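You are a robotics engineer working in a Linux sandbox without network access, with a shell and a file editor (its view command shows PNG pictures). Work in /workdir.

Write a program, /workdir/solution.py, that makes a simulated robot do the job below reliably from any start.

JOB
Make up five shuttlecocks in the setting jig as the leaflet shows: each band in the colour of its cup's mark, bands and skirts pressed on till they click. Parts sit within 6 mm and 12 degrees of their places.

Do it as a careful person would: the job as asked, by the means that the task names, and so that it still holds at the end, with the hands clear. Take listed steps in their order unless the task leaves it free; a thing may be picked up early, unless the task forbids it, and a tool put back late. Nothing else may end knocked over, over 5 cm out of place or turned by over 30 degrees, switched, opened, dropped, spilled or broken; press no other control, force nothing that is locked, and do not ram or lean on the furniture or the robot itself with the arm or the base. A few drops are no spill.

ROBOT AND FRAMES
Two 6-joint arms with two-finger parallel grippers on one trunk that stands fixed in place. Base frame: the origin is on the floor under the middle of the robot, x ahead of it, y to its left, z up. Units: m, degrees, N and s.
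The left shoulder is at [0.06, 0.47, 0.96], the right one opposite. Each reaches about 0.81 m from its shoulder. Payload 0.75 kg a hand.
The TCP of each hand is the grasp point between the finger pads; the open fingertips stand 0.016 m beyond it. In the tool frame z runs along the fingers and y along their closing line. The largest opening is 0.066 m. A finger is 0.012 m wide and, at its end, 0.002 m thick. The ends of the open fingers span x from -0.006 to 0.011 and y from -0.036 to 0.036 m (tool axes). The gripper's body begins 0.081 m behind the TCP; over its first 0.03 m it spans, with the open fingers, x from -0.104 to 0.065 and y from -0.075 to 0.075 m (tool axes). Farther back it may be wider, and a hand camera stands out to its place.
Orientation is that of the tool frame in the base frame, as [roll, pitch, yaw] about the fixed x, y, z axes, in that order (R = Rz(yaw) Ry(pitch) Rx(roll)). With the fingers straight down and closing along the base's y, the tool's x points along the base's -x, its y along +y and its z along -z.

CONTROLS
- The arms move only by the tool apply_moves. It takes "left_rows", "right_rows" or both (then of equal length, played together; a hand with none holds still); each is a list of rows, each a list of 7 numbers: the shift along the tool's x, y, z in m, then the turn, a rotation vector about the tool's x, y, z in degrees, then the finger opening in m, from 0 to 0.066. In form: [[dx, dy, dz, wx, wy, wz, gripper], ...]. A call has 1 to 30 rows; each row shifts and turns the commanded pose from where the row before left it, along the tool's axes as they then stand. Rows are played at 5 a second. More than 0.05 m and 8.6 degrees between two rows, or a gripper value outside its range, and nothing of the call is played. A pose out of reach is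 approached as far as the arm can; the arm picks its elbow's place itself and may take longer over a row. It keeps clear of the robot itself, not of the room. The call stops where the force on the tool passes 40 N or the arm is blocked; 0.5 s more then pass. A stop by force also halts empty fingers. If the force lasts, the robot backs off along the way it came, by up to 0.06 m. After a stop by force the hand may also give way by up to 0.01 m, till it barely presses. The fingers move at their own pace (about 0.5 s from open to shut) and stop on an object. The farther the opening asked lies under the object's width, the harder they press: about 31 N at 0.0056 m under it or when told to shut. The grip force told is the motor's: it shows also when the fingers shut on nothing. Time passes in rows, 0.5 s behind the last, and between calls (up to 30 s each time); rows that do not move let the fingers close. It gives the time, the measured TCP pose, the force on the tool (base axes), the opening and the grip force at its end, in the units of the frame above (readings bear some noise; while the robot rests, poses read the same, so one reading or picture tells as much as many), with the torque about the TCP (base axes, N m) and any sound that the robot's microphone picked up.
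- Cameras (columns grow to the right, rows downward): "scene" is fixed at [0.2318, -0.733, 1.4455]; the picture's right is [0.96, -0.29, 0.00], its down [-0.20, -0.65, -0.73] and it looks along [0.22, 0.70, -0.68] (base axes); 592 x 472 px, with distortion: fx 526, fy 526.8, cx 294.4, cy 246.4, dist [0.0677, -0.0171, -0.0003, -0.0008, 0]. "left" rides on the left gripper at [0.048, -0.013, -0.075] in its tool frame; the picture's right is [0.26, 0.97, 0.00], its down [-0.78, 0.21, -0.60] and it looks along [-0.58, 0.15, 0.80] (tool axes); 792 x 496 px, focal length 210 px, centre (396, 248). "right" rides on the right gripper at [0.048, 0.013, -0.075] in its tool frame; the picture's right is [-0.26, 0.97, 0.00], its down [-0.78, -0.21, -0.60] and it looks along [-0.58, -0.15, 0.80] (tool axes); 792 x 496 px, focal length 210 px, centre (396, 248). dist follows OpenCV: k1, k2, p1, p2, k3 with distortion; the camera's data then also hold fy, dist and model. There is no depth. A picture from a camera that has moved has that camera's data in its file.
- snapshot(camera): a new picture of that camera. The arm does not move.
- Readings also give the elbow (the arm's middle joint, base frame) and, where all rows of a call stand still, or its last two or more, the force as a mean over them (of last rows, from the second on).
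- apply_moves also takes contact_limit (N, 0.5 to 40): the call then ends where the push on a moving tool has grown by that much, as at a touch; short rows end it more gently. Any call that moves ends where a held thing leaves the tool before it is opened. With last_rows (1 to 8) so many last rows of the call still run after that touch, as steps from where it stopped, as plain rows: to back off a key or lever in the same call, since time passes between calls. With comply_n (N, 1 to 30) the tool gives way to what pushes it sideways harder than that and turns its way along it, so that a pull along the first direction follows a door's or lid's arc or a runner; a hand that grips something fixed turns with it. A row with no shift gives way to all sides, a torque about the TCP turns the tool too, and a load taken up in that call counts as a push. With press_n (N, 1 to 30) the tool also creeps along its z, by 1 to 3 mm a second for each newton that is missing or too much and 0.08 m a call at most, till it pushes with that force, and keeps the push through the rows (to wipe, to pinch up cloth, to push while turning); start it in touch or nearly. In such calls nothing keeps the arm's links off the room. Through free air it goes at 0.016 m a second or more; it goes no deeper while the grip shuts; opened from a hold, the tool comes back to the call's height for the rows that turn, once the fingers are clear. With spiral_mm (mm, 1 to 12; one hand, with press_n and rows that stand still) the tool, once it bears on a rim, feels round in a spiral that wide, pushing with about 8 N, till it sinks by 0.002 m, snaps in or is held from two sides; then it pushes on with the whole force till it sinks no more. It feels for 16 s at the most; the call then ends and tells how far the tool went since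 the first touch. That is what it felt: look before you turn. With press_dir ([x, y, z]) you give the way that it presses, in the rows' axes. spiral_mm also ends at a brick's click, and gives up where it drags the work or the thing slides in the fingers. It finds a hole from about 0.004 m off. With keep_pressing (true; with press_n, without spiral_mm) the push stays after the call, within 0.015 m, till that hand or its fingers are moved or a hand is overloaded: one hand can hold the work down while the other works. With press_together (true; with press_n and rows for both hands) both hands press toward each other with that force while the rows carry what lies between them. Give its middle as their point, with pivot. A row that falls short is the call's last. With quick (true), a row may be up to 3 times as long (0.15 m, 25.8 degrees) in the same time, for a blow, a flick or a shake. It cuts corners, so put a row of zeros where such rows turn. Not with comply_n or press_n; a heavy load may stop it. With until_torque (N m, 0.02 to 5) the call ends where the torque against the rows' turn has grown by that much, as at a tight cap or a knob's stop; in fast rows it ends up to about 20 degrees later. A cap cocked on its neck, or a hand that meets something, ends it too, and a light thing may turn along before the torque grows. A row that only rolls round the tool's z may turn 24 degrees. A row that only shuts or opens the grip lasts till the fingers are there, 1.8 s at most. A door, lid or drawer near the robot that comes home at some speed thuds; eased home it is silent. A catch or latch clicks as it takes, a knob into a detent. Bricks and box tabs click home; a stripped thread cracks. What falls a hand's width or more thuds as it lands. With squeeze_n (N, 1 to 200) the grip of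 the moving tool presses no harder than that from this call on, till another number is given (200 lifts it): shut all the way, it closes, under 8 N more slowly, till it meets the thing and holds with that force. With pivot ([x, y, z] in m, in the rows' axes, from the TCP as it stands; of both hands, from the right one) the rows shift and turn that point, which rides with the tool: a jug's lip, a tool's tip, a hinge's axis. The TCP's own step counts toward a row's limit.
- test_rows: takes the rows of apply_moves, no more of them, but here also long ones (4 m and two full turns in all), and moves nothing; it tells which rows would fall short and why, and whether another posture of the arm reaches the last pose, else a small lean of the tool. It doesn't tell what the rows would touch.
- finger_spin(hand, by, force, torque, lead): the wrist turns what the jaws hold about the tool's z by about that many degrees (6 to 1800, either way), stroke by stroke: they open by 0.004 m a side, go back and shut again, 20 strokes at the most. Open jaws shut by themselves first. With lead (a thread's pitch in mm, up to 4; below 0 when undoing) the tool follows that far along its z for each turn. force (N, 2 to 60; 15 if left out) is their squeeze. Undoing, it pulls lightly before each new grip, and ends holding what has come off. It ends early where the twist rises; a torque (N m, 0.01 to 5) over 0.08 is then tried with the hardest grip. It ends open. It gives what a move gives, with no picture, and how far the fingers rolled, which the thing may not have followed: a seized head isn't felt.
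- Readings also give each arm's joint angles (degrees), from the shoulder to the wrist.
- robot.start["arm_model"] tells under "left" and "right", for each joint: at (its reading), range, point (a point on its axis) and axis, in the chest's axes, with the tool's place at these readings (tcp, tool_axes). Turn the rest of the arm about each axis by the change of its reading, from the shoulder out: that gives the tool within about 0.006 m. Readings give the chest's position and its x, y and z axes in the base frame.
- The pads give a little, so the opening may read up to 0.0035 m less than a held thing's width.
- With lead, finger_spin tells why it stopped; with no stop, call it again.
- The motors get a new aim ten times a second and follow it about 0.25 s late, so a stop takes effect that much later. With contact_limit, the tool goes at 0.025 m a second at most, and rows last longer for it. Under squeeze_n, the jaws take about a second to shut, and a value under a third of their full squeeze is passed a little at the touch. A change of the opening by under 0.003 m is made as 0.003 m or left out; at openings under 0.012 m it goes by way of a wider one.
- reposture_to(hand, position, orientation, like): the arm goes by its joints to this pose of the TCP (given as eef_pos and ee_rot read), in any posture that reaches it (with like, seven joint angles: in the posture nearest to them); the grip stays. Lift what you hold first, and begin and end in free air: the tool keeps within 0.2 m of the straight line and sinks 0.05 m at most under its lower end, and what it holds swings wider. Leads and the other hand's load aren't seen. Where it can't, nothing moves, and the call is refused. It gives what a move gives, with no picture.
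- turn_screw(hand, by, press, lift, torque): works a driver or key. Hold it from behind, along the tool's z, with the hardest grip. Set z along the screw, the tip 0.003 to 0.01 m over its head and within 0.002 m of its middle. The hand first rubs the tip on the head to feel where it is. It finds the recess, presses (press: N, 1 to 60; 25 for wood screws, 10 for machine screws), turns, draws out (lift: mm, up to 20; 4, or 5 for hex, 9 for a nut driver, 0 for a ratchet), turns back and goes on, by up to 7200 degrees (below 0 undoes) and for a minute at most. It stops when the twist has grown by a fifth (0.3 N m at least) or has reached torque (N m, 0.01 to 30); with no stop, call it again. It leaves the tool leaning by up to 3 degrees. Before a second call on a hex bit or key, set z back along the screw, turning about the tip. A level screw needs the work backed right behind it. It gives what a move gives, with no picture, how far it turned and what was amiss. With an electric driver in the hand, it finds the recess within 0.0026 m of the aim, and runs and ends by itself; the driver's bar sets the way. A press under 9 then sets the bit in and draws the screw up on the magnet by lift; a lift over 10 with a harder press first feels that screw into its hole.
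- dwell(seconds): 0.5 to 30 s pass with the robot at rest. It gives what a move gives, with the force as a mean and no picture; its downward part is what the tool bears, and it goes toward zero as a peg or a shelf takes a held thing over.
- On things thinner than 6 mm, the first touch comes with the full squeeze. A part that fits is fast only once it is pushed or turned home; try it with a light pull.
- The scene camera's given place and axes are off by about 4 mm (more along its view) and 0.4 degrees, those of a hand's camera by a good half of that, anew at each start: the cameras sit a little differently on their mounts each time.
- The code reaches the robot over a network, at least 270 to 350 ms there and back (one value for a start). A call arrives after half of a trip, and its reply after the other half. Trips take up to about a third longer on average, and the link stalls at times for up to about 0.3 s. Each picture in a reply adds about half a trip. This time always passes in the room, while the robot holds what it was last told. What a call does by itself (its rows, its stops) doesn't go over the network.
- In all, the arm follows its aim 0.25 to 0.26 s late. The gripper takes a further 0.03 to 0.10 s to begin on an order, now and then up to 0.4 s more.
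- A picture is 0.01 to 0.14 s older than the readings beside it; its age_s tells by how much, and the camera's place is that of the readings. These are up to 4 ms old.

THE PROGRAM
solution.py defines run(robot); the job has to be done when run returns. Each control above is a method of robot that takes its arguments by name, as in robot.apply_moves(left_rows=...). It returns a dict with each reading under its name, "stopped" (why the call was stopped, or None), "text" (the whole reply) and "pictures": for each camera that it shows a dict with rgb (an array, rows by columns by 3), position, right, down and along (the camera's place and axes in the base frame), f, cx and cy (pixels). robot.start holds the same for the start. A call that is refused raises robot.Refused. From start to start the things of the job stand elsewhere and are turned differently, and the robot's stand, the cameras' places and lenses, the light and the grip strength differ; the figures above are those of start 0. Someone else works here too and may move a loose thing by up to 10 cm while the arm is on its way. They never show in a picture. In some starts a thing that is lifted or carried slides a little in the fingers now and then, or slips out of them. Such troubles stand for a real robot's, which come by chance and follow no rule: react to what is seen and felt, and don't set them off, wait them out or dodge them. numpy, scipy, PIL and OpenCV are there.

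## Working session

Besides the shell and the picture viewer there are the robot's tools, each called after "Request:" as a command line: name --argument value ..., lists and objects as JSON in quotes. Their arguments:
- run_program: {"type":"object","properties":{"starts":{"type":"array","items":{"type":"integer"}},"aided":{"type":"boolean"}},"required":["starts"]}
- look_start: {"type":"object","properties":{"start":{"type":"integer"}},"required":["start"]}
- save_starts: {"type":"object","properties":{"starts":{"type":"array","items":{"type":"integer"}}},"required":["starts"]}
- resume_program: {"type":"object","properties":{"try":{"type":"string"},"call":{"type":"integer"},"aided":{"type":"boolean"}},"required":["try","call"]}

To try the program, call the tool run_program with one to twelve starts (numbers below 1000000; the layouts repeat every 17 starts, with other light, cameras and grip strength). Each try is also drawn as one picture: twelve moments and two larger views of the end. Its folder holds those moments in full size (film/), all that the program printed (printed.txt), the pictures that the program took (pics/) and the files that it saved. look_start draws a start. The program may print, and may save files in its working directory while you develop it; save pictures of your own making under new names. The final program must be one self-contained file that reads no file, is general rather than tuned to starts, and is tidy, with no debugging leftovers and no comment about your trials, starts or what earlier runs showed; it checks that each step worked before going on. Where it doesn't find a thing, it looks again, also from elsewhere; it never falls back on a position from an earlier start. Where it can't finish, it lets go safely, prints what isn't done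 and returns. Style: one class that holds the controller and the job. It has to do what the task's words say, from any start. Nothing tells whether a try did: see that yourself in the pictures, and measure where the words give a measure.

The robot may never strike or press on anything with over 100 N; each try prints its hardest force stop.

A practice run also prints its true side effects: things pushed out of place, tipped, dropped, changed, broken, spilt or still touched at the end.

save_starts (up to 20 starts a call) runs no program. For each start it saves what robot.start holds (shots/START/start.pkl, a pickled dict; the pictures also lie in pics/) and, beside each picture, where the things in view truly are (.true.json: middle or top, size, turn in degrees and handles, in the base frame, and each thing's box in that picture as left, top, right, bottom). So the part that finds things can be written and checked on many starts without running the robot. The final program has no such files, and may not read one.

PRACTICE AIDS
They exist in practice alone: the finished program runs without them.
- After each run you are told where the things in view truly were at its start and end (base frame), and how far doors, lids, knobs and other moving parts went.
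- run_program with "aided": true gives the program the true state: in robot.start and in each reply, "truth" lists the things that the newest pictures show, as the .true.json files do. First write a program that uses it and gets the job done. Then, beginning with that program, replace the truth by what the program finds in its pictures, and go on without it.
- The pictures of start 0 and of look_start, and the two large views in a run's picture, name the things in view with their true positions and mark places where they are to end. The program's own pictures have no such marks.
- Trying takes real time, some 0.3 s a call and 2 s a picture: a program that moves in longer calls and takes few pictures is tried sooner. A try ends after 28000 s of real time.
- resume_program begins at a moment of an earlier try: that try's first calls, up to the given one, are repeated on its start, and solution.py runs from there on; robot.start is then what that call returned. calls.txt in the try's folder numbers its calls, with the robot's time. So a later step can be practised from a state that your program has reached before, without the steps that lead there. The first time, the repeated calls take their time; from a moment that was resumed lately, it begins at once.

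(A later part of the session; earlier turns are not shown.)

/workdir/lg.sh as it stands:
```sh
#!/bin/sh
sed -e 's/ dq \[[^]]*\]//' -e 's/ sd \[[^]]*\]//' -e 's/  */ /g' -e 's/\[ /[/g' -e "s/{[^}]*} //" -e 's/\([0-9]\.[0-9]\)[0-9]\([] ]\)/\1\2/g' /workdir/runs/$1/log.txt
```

Request:
run_program --starts '[1]' --aided true

```text
start 1: the program ran to its end; ended at 636 s after 298 calls; force stops 0; side effects: none; picture: runs/013_start1/film.png
truly, at the start (base frame, m): blank cork middle [0.335, 0.166, 0.757], turned -90.0 degrees; setting cone middle [0.592, -0.209, 0.775], turned -96.0 degrees; blank cork middle [0.335, 0.118, 0.757], turned -90.0 degrees; setting cone middle [0.392, -0.291, 0.775], turned -61.0 degrees; blank cork middle [0.335, 0.07, 0.757], turned -90.0 degrees; setting cone middle [0.563, -0.405, 0.775], turned 138.0 degrees; blank cork middle [0.335, 0.022, 0.757], turned -90.0 degrees; setting cone middle [0.585, -0.108, 0.775], turned 31.0 degrees; blank cork middle [0.335, -0.026, 0.757], turned -90.0 degrees; setting cone middle [0.622, -0.308, 0.775], turned -14.0 degrees; green speed band middle [0.335, -0.22, 0.759], turned 90.0 degrees; glued skirt middle [0.4, 0.258, 0.781], turned 90.0 degrees; blue speed band middle [0.335, -0.124, 0.759], turned 90.0 degrees; glued skirt middle [0.49, 0.258, 0.781], turned 90.0 degrees; red speed band middle [0.335, -0.316, 0.759], turned 90.0 degrees; glued skirt middle [0.355, 0.342, 0.781], turned 90.0 degrees
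truly, at the end (base frame, m): blank cork middle [0.465, 0.138, 0.76], turned -79.0 degrees; setting cone middle [0.592, -0.209, 0.775], turned -96.0 degrees; blank cork middle [0.465, -0.03, 0.76], turned -89.0 degrees; setting cone middle [0.392, -0.291, 0.775], turned -61.0 degrees; blank cork middle [0.335, 0.07, 0.757], turned -90.0 degrees; setting cone middle [0.465, -0.198, 0.817], turned 163.0 degrees; blank cork middle [0.335, 0.022, 0.757], turned -90.0 degrees; setting cone middle [0.585, -0.108, 0.775], turned 31.0 degrees; blank cork middle [0.465, -0.198, 0.76], turned -114.0 degrees; setting cone middle [0.622, -0.308, 0.775], turned -14.0 degrees; green speed band middle [0.335, -0.22, 0.759], turned 90.0 degrees; glued skirt middle [0.465, -0.198, 0.799], turned 33.0 degrees; blue speed band middle [0.335, -0.124, 0.759], turned 90.0 degrees; glued skirt middle [0.464, 0.139, 0.799], turned 78.0 degrees; red speed band middle [0.335, -0.316, 0.759], turned 90.0 degrees; glued skirt middle [0.355, 0.342, 0.781], turned 90.0 degrees
calls 298 clock 635.6
```

```bash
cd /workdir && ./lg.sh 013_start1 | grep -v -E "move|look|expect" | awk '/skirt/{p=1} p' | grep -v "blank cork" | cut -c1-130; ./lg.sh 013_start1 | grep look | awk '{printf "%s/%s ",$(NF-1),$NF}'; ./lg.sh 013_start1 | grep -c move
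```

```text
[131] TRUTH glued skirt [110. 392. 41.] tilt 0 [0.747, 0.815]
[133] TRUTH glued skirt [110. 392. 41.] tilt 0 [0.747, 0.815]
[136] TRUTH glued skirt [155. 308. 41.] tilt 0 [0.747, 0.815]
[147] TRUTH glued skirt [155. 308. 41.] tilt 0 [0.747, 0.815]
[148] push 0 at [130.4 19.4 99.8] err [0.6 0.3 0.8 ] F [12.5 -0.3 -0.7 ] w 62.0
[149] push 3 at [129.1 20.7 96.9] err [-1.1 0.1 -1.7 ] F [3.4 -0.4 1. ] w 62.0
[150] push 3 at [129.9 20.0 96.4] err [-0.1 0.2 0.7 ] F [-12.4 0.3 6.4 ] w 62.0
[151] push 6 at [130.6 19.0 95.9] err [1.1 0.2 0.7 ] F [-11.4 0.2 10. ] w 62.0
[152] push 9 at [130.2 19.5 96.0] err [0.4 0.2 1.3 ] F [15.2 0.1 3.7 ] w 62.0
[153] push 12 at [129.8 20.2 96.0] err [-0.3 0.3 1.2 ] F [-1.9 0.0 10. ] w 62.0
[154] TEXT ['heard: snap']
[154] push 15 at [130.9 19.5 94.9] err [0.9 0.7 0.1 ] F [-12.9 -0.2 18.2 ] w 62.0
[155] TRUTH glued skirt [155. 308. 41.] tilt 0 [0.747, 0.815]
[157] push 0 at [130.5 18.5 95.0] err [0.5 -0.5 0.1] F [15.0 0.3 -0.2 ] w 62.0
[158] grip l 66 w 66.0 0.1 at [130.8 18. 94.7] F [11.1 -0.1 -0.2 ]
[160] TRUTH glued skirt [155. 308. 41.] tilt 0 [0.747, 0.815]
[173] grip l 0 w 61.1 9.8 at [155.2 308.6 77.6] F [-0.2 -1.0 2.5 ]
[174] TRUTH glued skirt [155. 309. 41.] tilt 0 [0.747, 0.815]
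[176] TRUTH glued skirt [156. 307. 59.] tilt 1 [0.765, 0.834]
[178] TRUTH glued skirt [130. 188. 77.] tilt 1 [0.782, 0.852]
[184] TRUTH glued skirt [129. 189. 65.] tilt 2 [0.77, 0.839]
[185] push 0 at [129.7 187.7 100.0] err [-0.0 -0.1 0.3 ] F [2.5 -0.3 3.4 ] w 61.1
[186] push 0 at [129.4 187.3 99.5] err [0.0 -0.6 0.7 ] F [-0.8 -0.9 3.4 ] w 61.1
[187] push 0 at [130.3 187.0 99.7] err [0.8 0.3 0.2 ] F [6.3 0.6 -0.8 ] w 61.1
[188] grip l 66 w 66.0 0.2 at [131.4 186.2 100.4] F [5.0 0.4 0.7 ]
[190] TRUTH glued skirt [130. 188. 61.] tilt 0 [0.767, 0.834]
[195] push 0 at [126.8 191.7 104.2] err [0.2 0.9 1.4] F [-8.3 0.6 3.8 ] w 48.0
[196] push 3 at [127.3 191.4 104.2 ] err [0.7 0.9 1.4 ] F [-2.7 0.3 5.3 ] w 48.0
[197] push 6 at [126.9 191.7 103.6 ] err [0.2 0.9 0.9 ] F [-7.7 1. 10.7 ] w 47.7
[198] push 9 at [127.4 191.4 103.6 ] err [0.8 1.0 1.5] F [0.0 0.5 12.9 ] w 47.4
[199] push 12 at [127.1 191.6 102.7 ] err [0.5 1. 0.6] F [3.9 0.7 15.3 ] w 47.4
[200] TEXT ['heard: snap']
[200] push 12 at [126.6 192.1 101.3 ] err [-0.1 1.0 0.1 ] F [3.6 0.6 16.4 ] w 46.8
[201] TRUTH glued skirt [129. 189. 59.] tilt 3 [0.764, 0.835]
[202] push 0 at [126.4 192.1 101.6] err [0. 0.0 0.3 ] F [-4.7 -0.2 0.7 ] w 46.8
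[203] grip l 35 w 34.7 0.1 at [127.6 191.2 102.4] F [1.2 0.1 -1.1 ]
[205] TRUTH glued skirt [129. 189. 59.] tilt 2 [0.764, 0.835]
[211] grip l 0 w 60.5 9.4 at [66.8 307.3 76.6] F [2.6 0.1 3.6 ]
[212] TRUTH glued skirt [65. 308. 41.] tilt 0 [0.747, 0.815]
[214] TRUTH glued skirt [66. 307. 58.] tilt 0 [0.764, 0.831]
[216] TRUTH glued skirt [1. 28. 57.] tilt 0 [0.763, 0.8]
[227] TRUTH glued skirt [0. 26. 41.] tilt 0 [0.747, 0.815]
[228] push 0 at [1.6 22.4 75.2] err [0.1 0.6 0.0] F [-9.5 0.3 2.9 ] w 60.1
[229] push 0 at [1.5 22.7 75.0] err [-0.1 0.7 1. ] F [-4.4 -0.2 2.4 ] w 60.1
[230] push 0 at [1.6 22.4 74.7] err [0.3 -0.0 -0.3 ] F [1.7 -0.0 -1. ] w 60.1
[231] grip l 66 w 66.0 0.1 at [1.6 22.4 74.7] F [2.1 -0.1 -1.6 ]
[233] TRUTH glued skirt [0. 25. 40.] tilt 0 [0.746, 0.813]
[242] grip r 0 w 60.5 32.8 at [1.4 25.7 76.1] F [-1.5 -0.1 2.5 ]
[243] TRUTH glued skirt [0. 24. 40.] tilt 0 [0.746, 0.814]
[245] TRUTH glued skirt [1. 24. 56.] tilt 0 [0.762, 0.8]
[247] TRUTH glued skirt [130. -147. 76.] tilt 0 [0.783, 0.8]
[255] TRUTH glued skirt [131. -148. 64.] tilt 0 [0.77, 0.838]
[256] push 0 at [132.0 -146.8 100.2] err [0.0 -0.2 1.0] F [2.5 0.0 -1.1 ] w 60.5
[257] push 3 at [131.2 -147.5 97.7] err [-0.9 -0.3 -1.2] F [6.6 0.4 -0.1 ] w 60.5
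[258] push 3 at [132.6 -146.7 96.4] err [0.6 -0.4 -0.1 ] F [-11.4 -0.5 4.6 ] w 60.5
[259] push 3 at [132.4 -146.6 96.1] err [0.5 -0.2 0.9] F [8.5 0.4 5.1 ] w 60.1
[260] push 6 at [132.6 -146.4 95.9] err [0.8 -0.2 1.0] F [6.6 0.5 5.5 ] w 60.1
[261] push 9 at [131.7 -147.2 94.3 ] err [-0.3 -0.3 -0.4] F [-2.1 0.5 14.5 ] w 59.2
[262] push 9 at [132.8 -146.5 93.8] err [0.9 -0.4 0.7] F [-8.5 0.0 14.7 ] w 59.2
[263] push 12 at [132.4 -146.6 93.7] err [0.5 -0.2 1.1] F [8.4 0.4 7.9 ] w 59.2
[264] TEXT ['heard: snap']
[264] push 15 at [132.5 -146.8 92.8] err [0.5 -0.4 0.2] F [-3.1 0.3 19.8 ] w 59.2
[265] TRUTH glued skirt [130. -148. 59.] tilt 0 [0.765, 0.833]
[266] push 0 at [132.2 -146.2 93.1] err [0.1 0.4 0.4] F [-0.1 -0.0 -1. ] w 59.2
[267] grip r 66 w 66.0 0.1 at [132.2 -146.2 93.1] F [0.5 0.4 0.2 ]
[269] TRUTH glued skirt [130. -148. 59.] tilt 0 [0.766, 0.833]
[279] grip r 0 w 16.1 32.9 at [227.9 -355.4 73.9] F [1.9 1.3 3.3 ]
[280] TRUTH setting cone [228. -355. 35.] tilt 0 [0.74, 0.8]
[282] TRUTH setting cone [227. -355. 51.] tilt 0 [0.756, 0.826]
[284] TRUTH setting cone [131. -149. 112.] tilt 0 [0.817, 0.887]
[288] TRUTH setting cone [130. -148. 84.] tilt 0 [0.789, 0.859]
[289] push 0 at [129.2 -148.3 121.2] err [-0.7 0.2 -0.5] F [-9.6 -0.2 0.1 ] w 16.1
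[290] push 0 at [129.7 -147.5 120.0] err [0.1 0.5 -0.0] F [1.3 0.4 4.1 ] w 16.1
[291] push 0 at [129.1 -147.9 118.0] err [-0.5 0.5 -0.7] F [-6.7 0.3 1.8 ] w 16.1
[292] push 0 at [130.0 -147.2 116.8] err [0.5 0.6 0.0] F [1.8 -0.7 3.4 ] w 16.1
[293] push 0 at [130.0 -147.2 116.7] err [0.5 0.6 1.1 ] F [0.1 -0.1 -0.1 ] w 16.1
[294] push 0 at [129.9 -147.1 116.6] err [-0.0 0.1 -0.1 ] F [1.9 0.3 -1.1 ] w 16.1
[295] grip r 30 w 30.1 0.0 at [130.0 -147.1 116.6] F [-1.0 -0.2 0. ]
[297] TRUTH setting cone [130. -148. 77.] tilt 0 [0.782, 0.852]
141/0.48 184/0.61 343/0.69 305/0.63 287/0.58 324/0.65 267/0.58 265/0.59 274/0.63 228/0.50 176/0.40 171/0.37 154/0.34 157/0.35 299/0.58 290/0.56 306/0.59 259/0.52 195/0.55 177/0.50 175/0.52 188/0.55 268/0.71 253/0.69 251/0.69 286/0.77 40/0.31 45/0.33 41/0.30 50/0.36 265/0.71 273/0.71 276/0.71 269/0.68 256/0.72 257/0.60 235/0.58 233/0.57 254/0.60 342/0.80 330/0.80 326/0.80 336/0.77 340/0.75 333/0.74 326/0.67 208/0.47 201/0.45 204/0.44 207/0.45 313/0.59 322/0.61 317/0.60 333/0.62 372/0.64 373/0.65 356/0.63 367/0.63 206/0.52 196/0.49 188/0.46 188/0.45 216/0.56 0/0.00 0/0.00 0/0.00 0/0.00 302/0.64 306/0.63 297/0.61 301/0.62 141
```

```bash
cd /workdir && ls -la . src dev && cat mk.sh lg.sh
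```

```text
.:
total 96
drwxr-xr-x  9 agent agent  4096 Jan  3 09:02 .
drwxr-xr-x 22 root  root   4096 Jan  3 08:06 ..
drwxr-xr-x  2 agent agent  4096 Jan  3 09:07 __pycache__
drwxr-xr-x  2 agent agent  4096 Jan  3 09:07 dev
-rwxr-xr-x  1 agent agent   177 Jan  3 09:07 lg.sh
-rwxr-xr-x  1 agent agent   170 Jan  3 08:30 mk.sh
drwxr-xr-x  2 agent agent  4096 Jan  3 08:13 pics
drwxr-xr-x 16 agent agent  4096 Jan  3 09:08 runs
drwxr-xr-x 39 agent agent  4096 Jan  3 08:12 shots
-rw-r--r--  1 agent agent 42409 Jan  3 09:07 solution.py
drwxr-xr-x  2 agent agent  4096 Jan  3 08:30 src
drwxr-xr-x  3 agent agent  4096 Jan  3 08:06 start0
-rw-r--r--  1 agent agent   811 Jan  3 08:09 tools_truth.py

dev:
total 108
drwxr-xr-x 2 agent agent 4096 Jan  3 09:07 .
drwxr-xr-x 9 agent agent 4096 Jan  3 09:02 ..
-rw-r--r-- 1 agent agent 1545 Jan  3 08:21 ba.py
-rw-r--r-- 1 agent agent 2630 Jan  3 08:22 ba2.py
-rw-r--r-- 1 agent agent 2802 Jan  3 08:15 base.py
-rw-r--r-- 1 agent agent  856 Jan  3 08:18 cam.py
-rw-r--r-- 1 agent agent 1619 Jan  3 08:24 carve.py
-rw-r--r-- 1 agent agent 1674 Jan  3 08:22 em.py
-rw-r--r-- 1 agent agent 3238 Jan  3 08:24 fing.py
-rw-r--r-- 1 agent agent 1568 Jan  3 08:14 kin.py
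-rw-r--r-- 1 agent agent 2594 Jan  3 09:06 lib.py
-rw-r--r-- 1 agent agent  613 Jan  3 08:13 mont.py
-rw-r--r-- 1 agent agent  765 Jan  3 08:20 ov.py
-rw-r--r-- 1 agent agent 5784 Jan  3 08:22 reg.py
-rw-r--r-- 1 agent agent  415 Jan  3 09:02 show.py
-rw-r--r-- 1 agent agent  769 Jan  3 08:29 t1.py
-rw-r--r-- 1 agent agent  873 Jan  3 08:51 t2.py
-rw-r--r-- 1 agent agent 2555 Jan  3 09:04 t3.py
-rw-r--r-- 1 agent agent  967 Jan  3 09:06 t4.py
-rw-r--r-- 1 agent agent 1208 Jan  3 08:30 x1.py
-rw-r--r-- 1 agent agent 1293 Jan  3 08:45 x2.py
-rw-r--r-- 1 agent agent 2465 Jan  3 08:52 x3.py
-rw-r--r-- 1 agent agent 3764 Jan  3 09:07 x4.py
-rw-r--r-- 1 agent agent 4628 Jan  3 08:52 x_base.py
-rw-r--r-- 1 agent agent  395 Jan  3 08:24 z.py

src:
total 48
drwxr-xr-x 2 agent agent  4096 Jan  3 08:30 .
drwxr-xr-x 9 agent agent  4096 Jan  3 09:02 ..
-rw-r--r-- 1 agent agent  3926 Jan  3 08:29 a_geom.py
-rw-r--r-- 1 agent agent  3401 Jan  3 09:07 b_model.py
-rw-r--r-- 1 agent agent 13110 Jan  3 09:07 c_vision.py
-rw-r--r-- 1 agent agent 13580 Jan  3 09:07 e_core.py
#!/bin/sh
cd /workdir
if [ -n "$1" ]; then cat src/[a-y]_*.py dev/x_base.py dev/$1.py > solution.py; else cat src/*.py > solution.py; fi
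python -m py_compile solution.py
#!/bin/sh
sed -e 's/ dq \[[^]]*\]//' -e 's/ sd \[[^]]*\]//' -e 's/  */ /g' -e 's/\[ /[/g' -e "s/{[^}]*} //" -e 's/\([0-9]\.[0-9]\)[0-9]\([] ]\)/\1\2/g' /workdir/runs/$1/log.txt
```

```bash
cd /workdir && cat src/a_geom.py src/b_model.py
```

```text
"""Makes up five shuttlecocks in the setting jig: cork, band, skirt, then the cone.

Lengths are in mm, angles in radians and poses are 4 x 4 matrices. The job is planned in the station's
frame: its origin lies on the table in line with the cork and band trays, x points to the jig, z up.
"""
from types import SimpleNamespace

import cv2
import numpy as np
from scipy.spatial.transform import Rotation

DEG = np.pi / 180
UP = np.array([0., 0., 1.])


# ---------------------------------------------------------------- poses and kinematics

SHOULDER = {'left': np.array([60., 470., 960.]), 'right': np.array([60., -470., 960.])}
UPPER_ARM, FOREARM, HAND = 305.85, 300., 199.7
OPEN = 66.


def turn(vector):
    return cv2.Rodrigues(np.array(vector, float))[0]


def about_y(angle):
    return turn([0, angle, 0])


def about_z(angle):
    return turn([0, 0, angle])


def pose(place=(0, 0, 0), axes=np.eye(3)):
    result = np.eye(4)
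    result[:3, :3], result[:3, 3] = axes, place
    return result


def inverse(frame):
    return pose(-frame[:3, 3] @ frame[:3, :3], frame[:3, :3].T)


def apply(frame, points):
    return np.asarray(points, float) @ frame[:3, :3].T + frame[:3, 3]


def lifted(frame, height):
    return pose(height * UP) @ frame


def nudge(step):
    """The pose that shifts by step[:3] and turns by the rotation vector step[3:]."""
    return pose(step[:3], turn(step[3:]))


def between(first, second):
    """The shift and the turn from one pose to another, in the axes that both are given in."""
    turned = Rotation.from_matrix(second[:3, :3] @ first[:3, :3].T).as_rotvec()
    return np.r_[second[:3, 3] - first[:3, 3], turned]


def length(vectors):
    return np.linalg.norm(vectors, axis=-1)


def unit(vectors):
    return vectors / np.maximum(length(vectors), 1e-9)[..., None]


def spread(*sigmas):
    return np.diag(np.square(np.hstack(sigmas), dtype=float))


def forward(joints):
    """The tool's pose from the shoulder, and its Jacobian."""
    waist = about_z(joints[0])
    upper, fore = waist @ about_y(joints[1]), waist @ about_y(joints[1] + joints[2])
    rolled = fore @ about_z(joints[3])
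    axes = rolled @ about_y(joints[4]) @ about_z(joints[5])
    elbow = UPPER_ARM * upper[:, 2]
    wrist = elbow + FOREARM * fore[:, 2]
    tcp = wrist + HAND * axes[:, 2]
    lines = np.array([UP, waist[:, 1], waist[:, 1], fore[:, 2], rolled[:, 1], axes[:, 2]])
    levers = np.array([tcp, tcp, tcp - elbow] + 3 * [tcp - wrist])
    return pose(tcp, axes), np.c_[np.cross(lines, levers), lines].T


def backward(tool):
    """The joints for a pose from the shoulder; the elbow is never stretched out straight."""
    wrist = tool[:3, 3] - HAND * tool[:3, 2]
    waist = np.arctan2(wrist[1], wrist[0])
    elbow = np.arccos(np.clip((wrist @ wrist - UPPER_ARM ** 2 - FOREARM ** 2) / (2 * UPPER_ARM * FOREARM), -.9, .975))
    shoulder = (np.arctan2(length(wrist[:2]), wrist[2])
                - np.arctan2(FOREARM * np.sin(elbow), UPPER_ARM + FOREARM * np.cos(elbow)))
    rest = (about_z(waist) @ about_y(shoulder + elbow)).T @ tool[:3, :3]
    roll, pitch = np.arctan2(rest[1, 2], rest[0, 2]), np.arccos(np.clip(rest[2, 2], -1, 1))
    if abs(roll) > 110 * DEG:
        roll, pitch = roll - np.sign(roll) * np.pi, -pitch
    rest = (about_z(roll) @ about_y(pitch)).T @ rest
    return np.array([waist, shoulder, elbow, roll, pitch, np.arctan2(rest[1, 0], rest[0, 0])])


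def weight_on(joints):
    """How much of the arm's weight each joint bears, on a scale of about one."""
    upper, fore = joints[1], joints[1] + joints[2]
    roll, pitch = joints[3:5]
    hand = np.sin(fore) * np.cos(pitch) + np.cos(fore) * np.cos(roll) * np.sin(pitch)
    elbow = .7 * np.sin(fore) + .2 * hand
    return np.array([0, np.sin(upper) + elbow, elbow, -np.sin(fore) * np.sin(roll) * np.sin(pitch),
                     np.cos(fore) * np.sin(pitch) + np.sin(fore) * np.cos(roll) * np.cos(pitch), 0])


# ---------------------------------------------------------------- what the station and the hand look like

TABLE_HEIGHT = 740.
CUPS = [np.array([130., y]) for y in (188, 104, 20, -64, -148)]
SEATS = {'cork': [np.array([0., y]) for y in (216, 168, 120, 72, 24)],
         'band': [np.array([0., y]) for y in (-74, -122, -170, -218, -266)],
         'skirt': [np.array(xy, float) for xy in ((65, 308), (155, 308), (20, 392), (110, 392), (200, 392))]}
# Plates: middle, half size, height of the top and of the edge that faces a camera, colour, colour around.
PLATES = [((130, 20), (39.9, 199.9), 6.1, 4.6, 'pale', 'table'), ((0, 120), (24, 125), 4, .3, 'tray', 'table'),
          ((0, -170), (24, 125), 4, .3, 'tray', 'table'), ((110, 350), (114, 66), 4, .3, 'tray', 'table')]
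MARKS = [(cup + (side, 0), (6.9, 19.9), 6.9, 6.9, 'mark', 'pale') for cup in CUPS for side in (29, -29)]

# The parts are round: their convex pieces are given by colour and by (radius, height) from the part's foot up.
PIECES = {'cork': [('pale', [(4, 0), (8.3, 2.5), (11, 5.5), (12.4, 8.5), (13, 12.5), (13, 16.7), (12.1, 21.7)]),
                   ('tan', [(11, 22.6)])],
          'band': [('own', [(13.5, 0), (13.5, 5.7)])],
          'skirt': [('pale', [(12.8, 5.2), (31.2, 55), (33, 64), (31, 67)])],
          'cone': [('orange', [(14, 0), (18.4, 15)]), ('orange', [(3.6, 15), (3.6, 50)]),
                   ('orange', [(8.3, 50), (8.3, 69.5)])]}
THREADS = [(14.5, 18), (18.25, 30.2)]

# Colours as log(G / R) and log(B / G), counted from the table's, and how far they may stray.
HUES = {'table': (0, 0, .2), 'tray': (0, .5, .35), 'pale': (-.29, .24, .22), 'red': (-1.6, .25, .9),
        'green': (.7, -.4, .65), 'blue': (.45, .9, .6), 'orange': (-1.1, -.8, .8), 'tan': (-.55, -.05, .3)}
LAYERS = [*HUES, 'mark', 'dark', 'thread']

HAND_CAMERA = {'left': pose((47.6, -12.25, -74.87), about_z(-14.83 * DEG) @ about_y(-36.63 * DEG) @ about_z(90 * DEG)),
               'right': pose((47.58, 11.98, -74.36), about_z(14.84 * DEG) @ about_y(-36.63 * DEG) @ about_z(90 * DEG))}
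# The finger on the tool's +y side, counted from its pad: its crisp edges, and the corners of a hull round it.
FINGER_EDGES = [((-2.9, .27, 12.65), (-23.03, 5.79, -43.85), 24), ((5.1, .03, 16.11), (.55, -.03, 16.02), 4),
                ((15.74, 17.85, -21.53), (8.83, 3.84, 11.83), 16)]
FINGER_HULL = np.array([(-2, 0, 16), (8, 0, 16), (8, 2.1, 16), (-2, 2.1, 16), (-26, 6.4, -51), (29, 6, -51),
                        (17, 20, -25), (-15, 27, -40), (19, 27, -38)], float)


def layer(name):
    """The index of a colour layer of a picture; 'not red' stands for all that isn't red."""
    return LAYERS.index(name[4:]) + len(LAYERS) if name.startswith('not ') else LAYERS.index(name)


def station_edges():
    """Points along the plates' edges: x, y, both heights, outward direction, depth of the plate, both layers."""
    rows = []
    for middle, half, top, facing, inside, outside in PLATES + MARKS:
        for out in np.array([(1, 0), (-1, 0), (0, 1), (0, -1)]):
            along = abs(out[::-1])
            count = int(along @ half)
            for part in (np.arange(count) + 1) / (count + 1) * 2 - 1:
                rows.append([*(middle + (out + part * along) * half), top, facing, *out, abs(out) @ half,
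                             layer(inside), layer(outside)])
    return np.array(rows)


STATION_EDGES = station_edges()
```

```bash
cd /workdir && cat src/c_vision.py
```

```text
# ---------------------------------------------------------------- pictures

def develop(picture, table=None):
    """Turns a picture into a pinhole view with soft colour layers; table is the table's hue, if it is known."""
    focal = np.array([picture['f'], picture.get('fy', picture['f'])])
    centre = np.array([picture['cx'], picture['cy']]) - .5
    rgb = np.asarray(picture['rgb'], np.float32)
    if 'dist' in picture:
        lens = np.array([[focal[0], 0, centre[0]], [0, focal[1], centre[1]], [0, 0, 1]])
        rgb = cv2.undistort(rgb, lens, np.array(picture['dist'], float))
    rgb = cv2.GaussianBlur(rgb, (0, 0), .8)
    red, green, blue = cv2.split(np.log(rgb + 4))
    first, second = green - red, blue - green
    bare = (first - second > .25) & (first > 0) & (second < .1) & (rgb[..., 1] > 45)
    if table is not None:
        bare &= np.hypot(first - table[0], second - table[1]) < .15
    if bare.sum() > 3000:
        table = [float(np.median(channel[bare][::7])) for channel in (first, second, rgb[..., 1])]
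    table = table or [.29, -.24, 120.]
    first, second = first - table[0], second - table[1]
    light = np.maximum(np.maximum(rgb[..., 0], rgb[..., 1]), rgb[..., 2]) / table[2]
    lit = np.clip((light - .25) / .15, 0, 1)
    maps = {name: np.clip(2 - 2 / stray * cv2.magnitude(first - a, second - b), 0, 1) * lit
            for name, (a, b, stray) in HUES.items()}
    maps['mark'] = np.maximum(np.maximum(maps['red'], maps['green']), maps['blue'])
    maps['dark'] = np.clip((.65 - light) / .15, 0, 1)
    maps['thread'] = np.minimum(light / 2, 1)
    return SimpleNamespace(rgb=rgb, light=light, layers=np.array([maps[name] for name in LAYERS]), table=table,
                           focal=focal, centre=centre, clear=np.pad(np.ones(np.subtract(light.shape, 2), np.uint8), 1))


def project(view, points):
    """The pixels of points that are given in the camera's frame."""
    return points[..., :2] / np.maximum(points[..., 2:], 1.) * view.focal + view.centre


def fill_hull(mask, pixels, value=1):
    corners = cv2.convexHull(np.round(np.clip(pixels, -9000, 9000) * 8).astype(np.int32))
    cv2.fillConvexPoly(mask, corners, value, cv2.LINE_8, 3)


def hide(view, points):
    """Marks the hull of points in the camera's frame as covered, so that nothing is looked for there."""
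    mask = np.zeros_like(view.clear)
    fill_hull(mask, project(view, points))
    view.clear = view.clear & ~cv2.dilate(mask, np.ones((5, 5), np.uint8))


def share(view, pixels, layers):
    """How far the pixels belong to the given layers; zero outside the picture and where it is covered."""
    row = np.clip(pixels[..., 1] + .5, 0, view.clear.shape[0] - 1).astype(int)
    column = np.clip(pixels[..., 0] + .5, 0, view.clear.shape[1] - 1).astype(int)
    return abs((layers >= len(LAYERS)) - view.layers[layers % len(LAYERS), row, column]) * view.clear[row, column]


def sample(image, pixels):
    return cv2.remap(image, pixels.astype(np.float32), None, cv2.INTER_LINEAR, borderMode=cv2.BORDER_REPLICATE)


def pixel_motion(view, frame, points):
    """The pixels of points that ride on a frame, and how they move when that frame is nudged."""
    seen = apply(frame, points)
    depth = np.maximum(seen[:, 2], 1.)[:, None, None]
    shift = (frame[:2, :3] - seen[:, :2, None] / depth * frame[2, :3]) * view.focal[:, None] / depth
    return project(view, seen), np.concatenate([shift, np.cross(points[:, None], shift)], 2)


def edge_set(view, frame, points, along, inside, outside, depth=50., slop=.1, shaded=0):
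    """Describes the edge points that lie in the picture; seen along an edge, its inside is to the right.

    depth tells how far the inside colour goes on and slop how well the edge is known, both in mm. shaded is 1
    where shadows may fall outside the edge, and -1 where they may lie inside it.
    """
    pixels, motion = pixel_motion(view, frame, points)
    distance = apply(frame, points)[:, 2]
    keep = (distance > 20) & (abs(pixels - view.centre) < view.centre + 20).all(1)
    normal = unit(np.einsum('nij,nj->ni', motion[:, :, :3], along)[:, ::-1] * (1, -1))
    scale = view.focal[0] / np.maximum(distance, 1)
    fields = dict(inside=inside, outside=outside, depth=depth * scale, sigma=np.hypot(.6, slop * scale), shaded=shaded)
    return SimpleNamespace(points=points[keep], pixels=pixels[keep], motion=motion[keep], normal=normal[keep],
                           **{name: np.broadcast_to(value, keep.shape)[keep] for name, value in fields.items()})


def agreement(view, pixels, out, inside, outside):
    """How well the colours either side of the pixels suit an edge; a thread is brighter than both its sides."""
    inner, outer = share(view, pixels - out, inside), share(view, pixels + out, outside)
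    threads = inside == layer('thread')
    if not threads.any():
        return inner * outer
    ridge = np.clip(12 * (share(view, pixels, inside) - np.maximum(inner, outer)), 0, 1) * (inner * outer > 0)
    return np.where(threads, ridge, inner * outer)


def find_edges(view, edges, reach):
    """How many pixels outward each edge truly lies, and whether it was found."""
    steps = np.arange(-reach - 4, reach + 4.1, .5)
    line = edges.pixels[:, None] + steps[:, None] * edges.normal[:, None]
    aside = edges.normal[:, None, ::-1] * (1., -1.)
    colours = sample(view.rgb, line) + sample(view.rgb, line + aside) + sample(view.rgb, line - aside)
    each, index = np.arange(len(line)), np.arange(8, len(steps) - 8)
    match = agreement(view, line[:, index], 2.5 * edges.normal[:, None], edges.inside[:, None], edges.outside[:, None])
    nearest = index[(match - .01 * abs(steps[index])).argmax(1)]
    match = match * (abs(index - nearest[:, None]) < 10)
    at = np.clip(np.round(match @ index / np.maximum(match.sum(1), 1e-6)).astype(int), index[0], index[-1])
    found = match[each, at - index[0]] > .4
    within, without = colours[each, at - 5], colours[each, at + 5]
    shadow = unit(np.where(edges.shaded[:, None] > 0, without, within)) * abs(edges.shaded[:, None])
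    contrast = without - within
    contrast = contrast - shadow * (contrast * shadow).sum(1, keepdims=True)
    level = np.einsum('nsc,nc->ns', colours, contrast)
    slope = np.pad(level[:, 4:] - level[:, :-4], ((0, 0), (2, 2)))
    threads, level = edges.inside == layer('thread'), colours.sum(2)
    slope[threads, 3:-3] = (2 * level[:, 3:-3] - level[:, 6:] - level[:, :-6])[threads]
    at = np.where(abs(np.arange(len(steps)) - at[:, None]) <= 4, slope, -np.inf).argmax(1)
    before, peak, after = slope[each, at - 1], slope[each, at], slope[each, at + 1]
    found &= (peak >= before) & (peak >= after) & (edges.depth > 3)
    return steps[at] + np.clip(.25 * (before - after) / np.minimum(before - 2 * peak + after, -1e-6), -.5, .5), found


def rough_fit(view, frame, doubt, outline):
    """Searches the likely nudges of a frame for the one that puts the right colours on both sides of its edges."""
    random = np.random.default_rng(0)
    step, scatter, weight = np.zeros(6), doubt, np.linalg.inv(doubt)
    for count, margin in ((2500, 10), (800, 7), (600, 5), (500, 4), (500, 3)):
        edges = outline(view, frame @ nudge(step))
        wander = np.einsum('nij,jk,nik->n', edges.motion, doubt, edges.motion) ** .5
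        if not len(wander) or np.percentile(wander, 80) < .6 * margin:
            continue
        some = slice(None, None, 1 + len(wander) // 350)
        tries = random.standard_normal((count, 6)) @ np.linalg.cholesky(scatter).T
        tries[0] = 0
        pixels = (edges.pixels[some] + np.tensordot(tries, edges.motion[some], (1, 2))).astype(np.float32)
        out = (np.clip(edges.depth, 1.5, margin)[:, None] * edges.normal)[some].astype(np.float32)
        score = agreement(view, pixels, out, edges.inside[some], edges.outside[some]).sum(1)
        best = tries[np.argsort(.5 * ((tries + step) @ weight * (tries + step)).sum(1) - score)[:25]]
        step, scatter = step + best[0], (best - best[0]).T @ (best - best[0]) / len(best) + .003 * doubt
    return step


def fit(view, frame, doubt, outline):
    """Finds the nudge that lays an outline onto the picture, and the doubt that is left about it."""
    step, weight = rough_fit(view, frame, doubt, outline), np.linalg.inv(doubt)
    for reach in (5, 3, 2, 2):
        edges = outline(view, frame @ nudge(step))
        if len(edges.pixels) < 5:
            return SimpleNamespace(step=np.zeros(6), doubt=doubt, hits=0, quality=0.)
        offset, found = find_edges(view, edges, reach)
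        rows = np.einsum('ni,nij->nj', edges.normal, edges.motion) / edges.sigma[:, None]
        offset, change = offset / edges.sigma, np.zeros(6)
        for width in (reach, reach, 1.5, 1., .8, .8):
            trust = found / (1 + ((offset - rows @ change) / width) ** 2)
            known = rows.T @ (rows * trust[:, None]) + weight
            change = np.linalg.solve(known, rows.T @ (trust * offset) - weight @ step)
        step = step + change
    close = found & (abs(offset - rows @ change) < 1.5)
    visible = share(view, edges.pixels, 0) + share(view, edges.pixels, len(LAYERS))
    return SimpleNamespace(step=step, doubt=np.linalg.inv(known), hits=int(close.sum()),
                           quality=close.sum() / max(visible @ (edges.depth > 3), 1), edges=edges, found=found,
                           offset=offset * edges.sigma, rest=(offset - rows @ change) * edges.sigma)


def station_outline(tool):
    """The station's edges as they ride on a frame whose pose in the station is believed to be tool."""
    def outline(view, frame):
        eye = tool @ inverse(frame)
        ends = [project(view, apply(inverse(eye), STATION_EDGES[:, :3] + STATION_EDGES[:, [5, 4, 4]] * (way, -way, 0)))
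                for way in (1, -1)]
        table = STATION_EDGES[np.arange(len(STATION_EDGES)) * .618034 % 1 < length(ends[0] - ends[1]) / 5]
        facing = ((eye[:2, 3] - table[:, :2]) * table[:, 4:6]).sum(1) > 0
        side = facing & (table[:, 2] != table[:, 3])
        points = np.c_[table[:, :2], np.where(facing, table[:, 3], table[:, 2])]
        out = np.c_[table[:, 4:6], np.zeros(len(table))]
        slant = length(np.cross(unit(eye[:3, 3] - points), out))
        return edge_set(view, frame, apply(inverse(tool), points), np.cross(out, UP) @ tool[:3, :3], table[:, 7].astype(int),
                        table[:, 8].astype(int), table[:, 6] * slant, np.where(side, 1., .3), np.where(side, -1, 1))
    return outline


def finger_outline(opening):
    points, along = [], []
    for side in (1, -1):
        for start, end, count in FINGER_EDGES:
            points += list((np.linspace(start, end, count) + (0, opening / 2, 0)) * (1, side, 1))
            along += count * [np.subtract(start, end) * (1, side, 1) * side]
    return lambda view, frame: edge_set(view, frame, np.array(points), np.array(along), layer('dark'), layer('not dark'))


def circles(profile, count=32):
    angles = np.arange(count) * 2 * np.pi / count
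    return np.concatenate([np.c_[radius * np.cos(angles), radius * np.sin(angles), np.full(count, height)]
                           for radius, height in profile])


def part_outline(kind, colour=None, floor=-1.):
    """The edges that a part shows above a height, as they ride on its own frame."""
    def outline(view, frame):
        hulls, rows = [], []
        for name, profile in PIECES[kind]:
            points = circles(profile)
            pixels = project(view, apply(frame, points))
            order = cv2.convexHull(pixels.astype(np.float32), returnPoints=False)[:, 0]
            order = np.r_[order, order[0]]
            hulls.append((colour if name == 'own' else name, points[order], pixels[order], 4. if name == 'own' else profile[-1][0]))
        for name, points, pixels, depth in hulls:
            walked = np.r_[0, np.cumsum(length(np.diff(pixels, axis=0)))]
            stops = np.arange(0, walked[-1], max(2.5, walked[-1] / 120))
            spots = np.array([np.interp(stops, walked, column) for column in points.T]).T
            keep, seen = spots[:, 2] > floor, project(view, apply(frame, spots))
            for other, _, corners, _ in hulls:
                if corners is not pixels and other in (name, 'tan'):
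                    normals = unit(np.diff(corners, axis=0)[:, ::-1] * (1, -1))
                    keep &= (seen @ normals.T - (corners[1:] * normals).sum(1)).max(1) > 3
            along = np.diff(points, axis=0)[np.searchsorted(walked, stops, 'right') - 1]
            rows.append(np.c_[spots, along, np.tile((layer(name), layer('not ' + name), depth), (len(spots), 1))][keep])
        if kind == 'skirt':
            spots = circles(THREADS, 72)
            rows.append(np.c_[spots, np.cross(UP, spots), np.tile((layer('thread'), layer('thread'), 3), (len(spots), 1))])
        rows = np.concatenate(rows)
        slop = np.where(rows[:, 6] == layer('pale'), .8 if kind == 'skirt' else .3, .1)
        return edge_set(view, frame, rows[:, :3], rows[:, 3:6], rows[:, 6].astype(int), rows[:, 7].astype(int), rows[:, 8], slop)
    return outline
```

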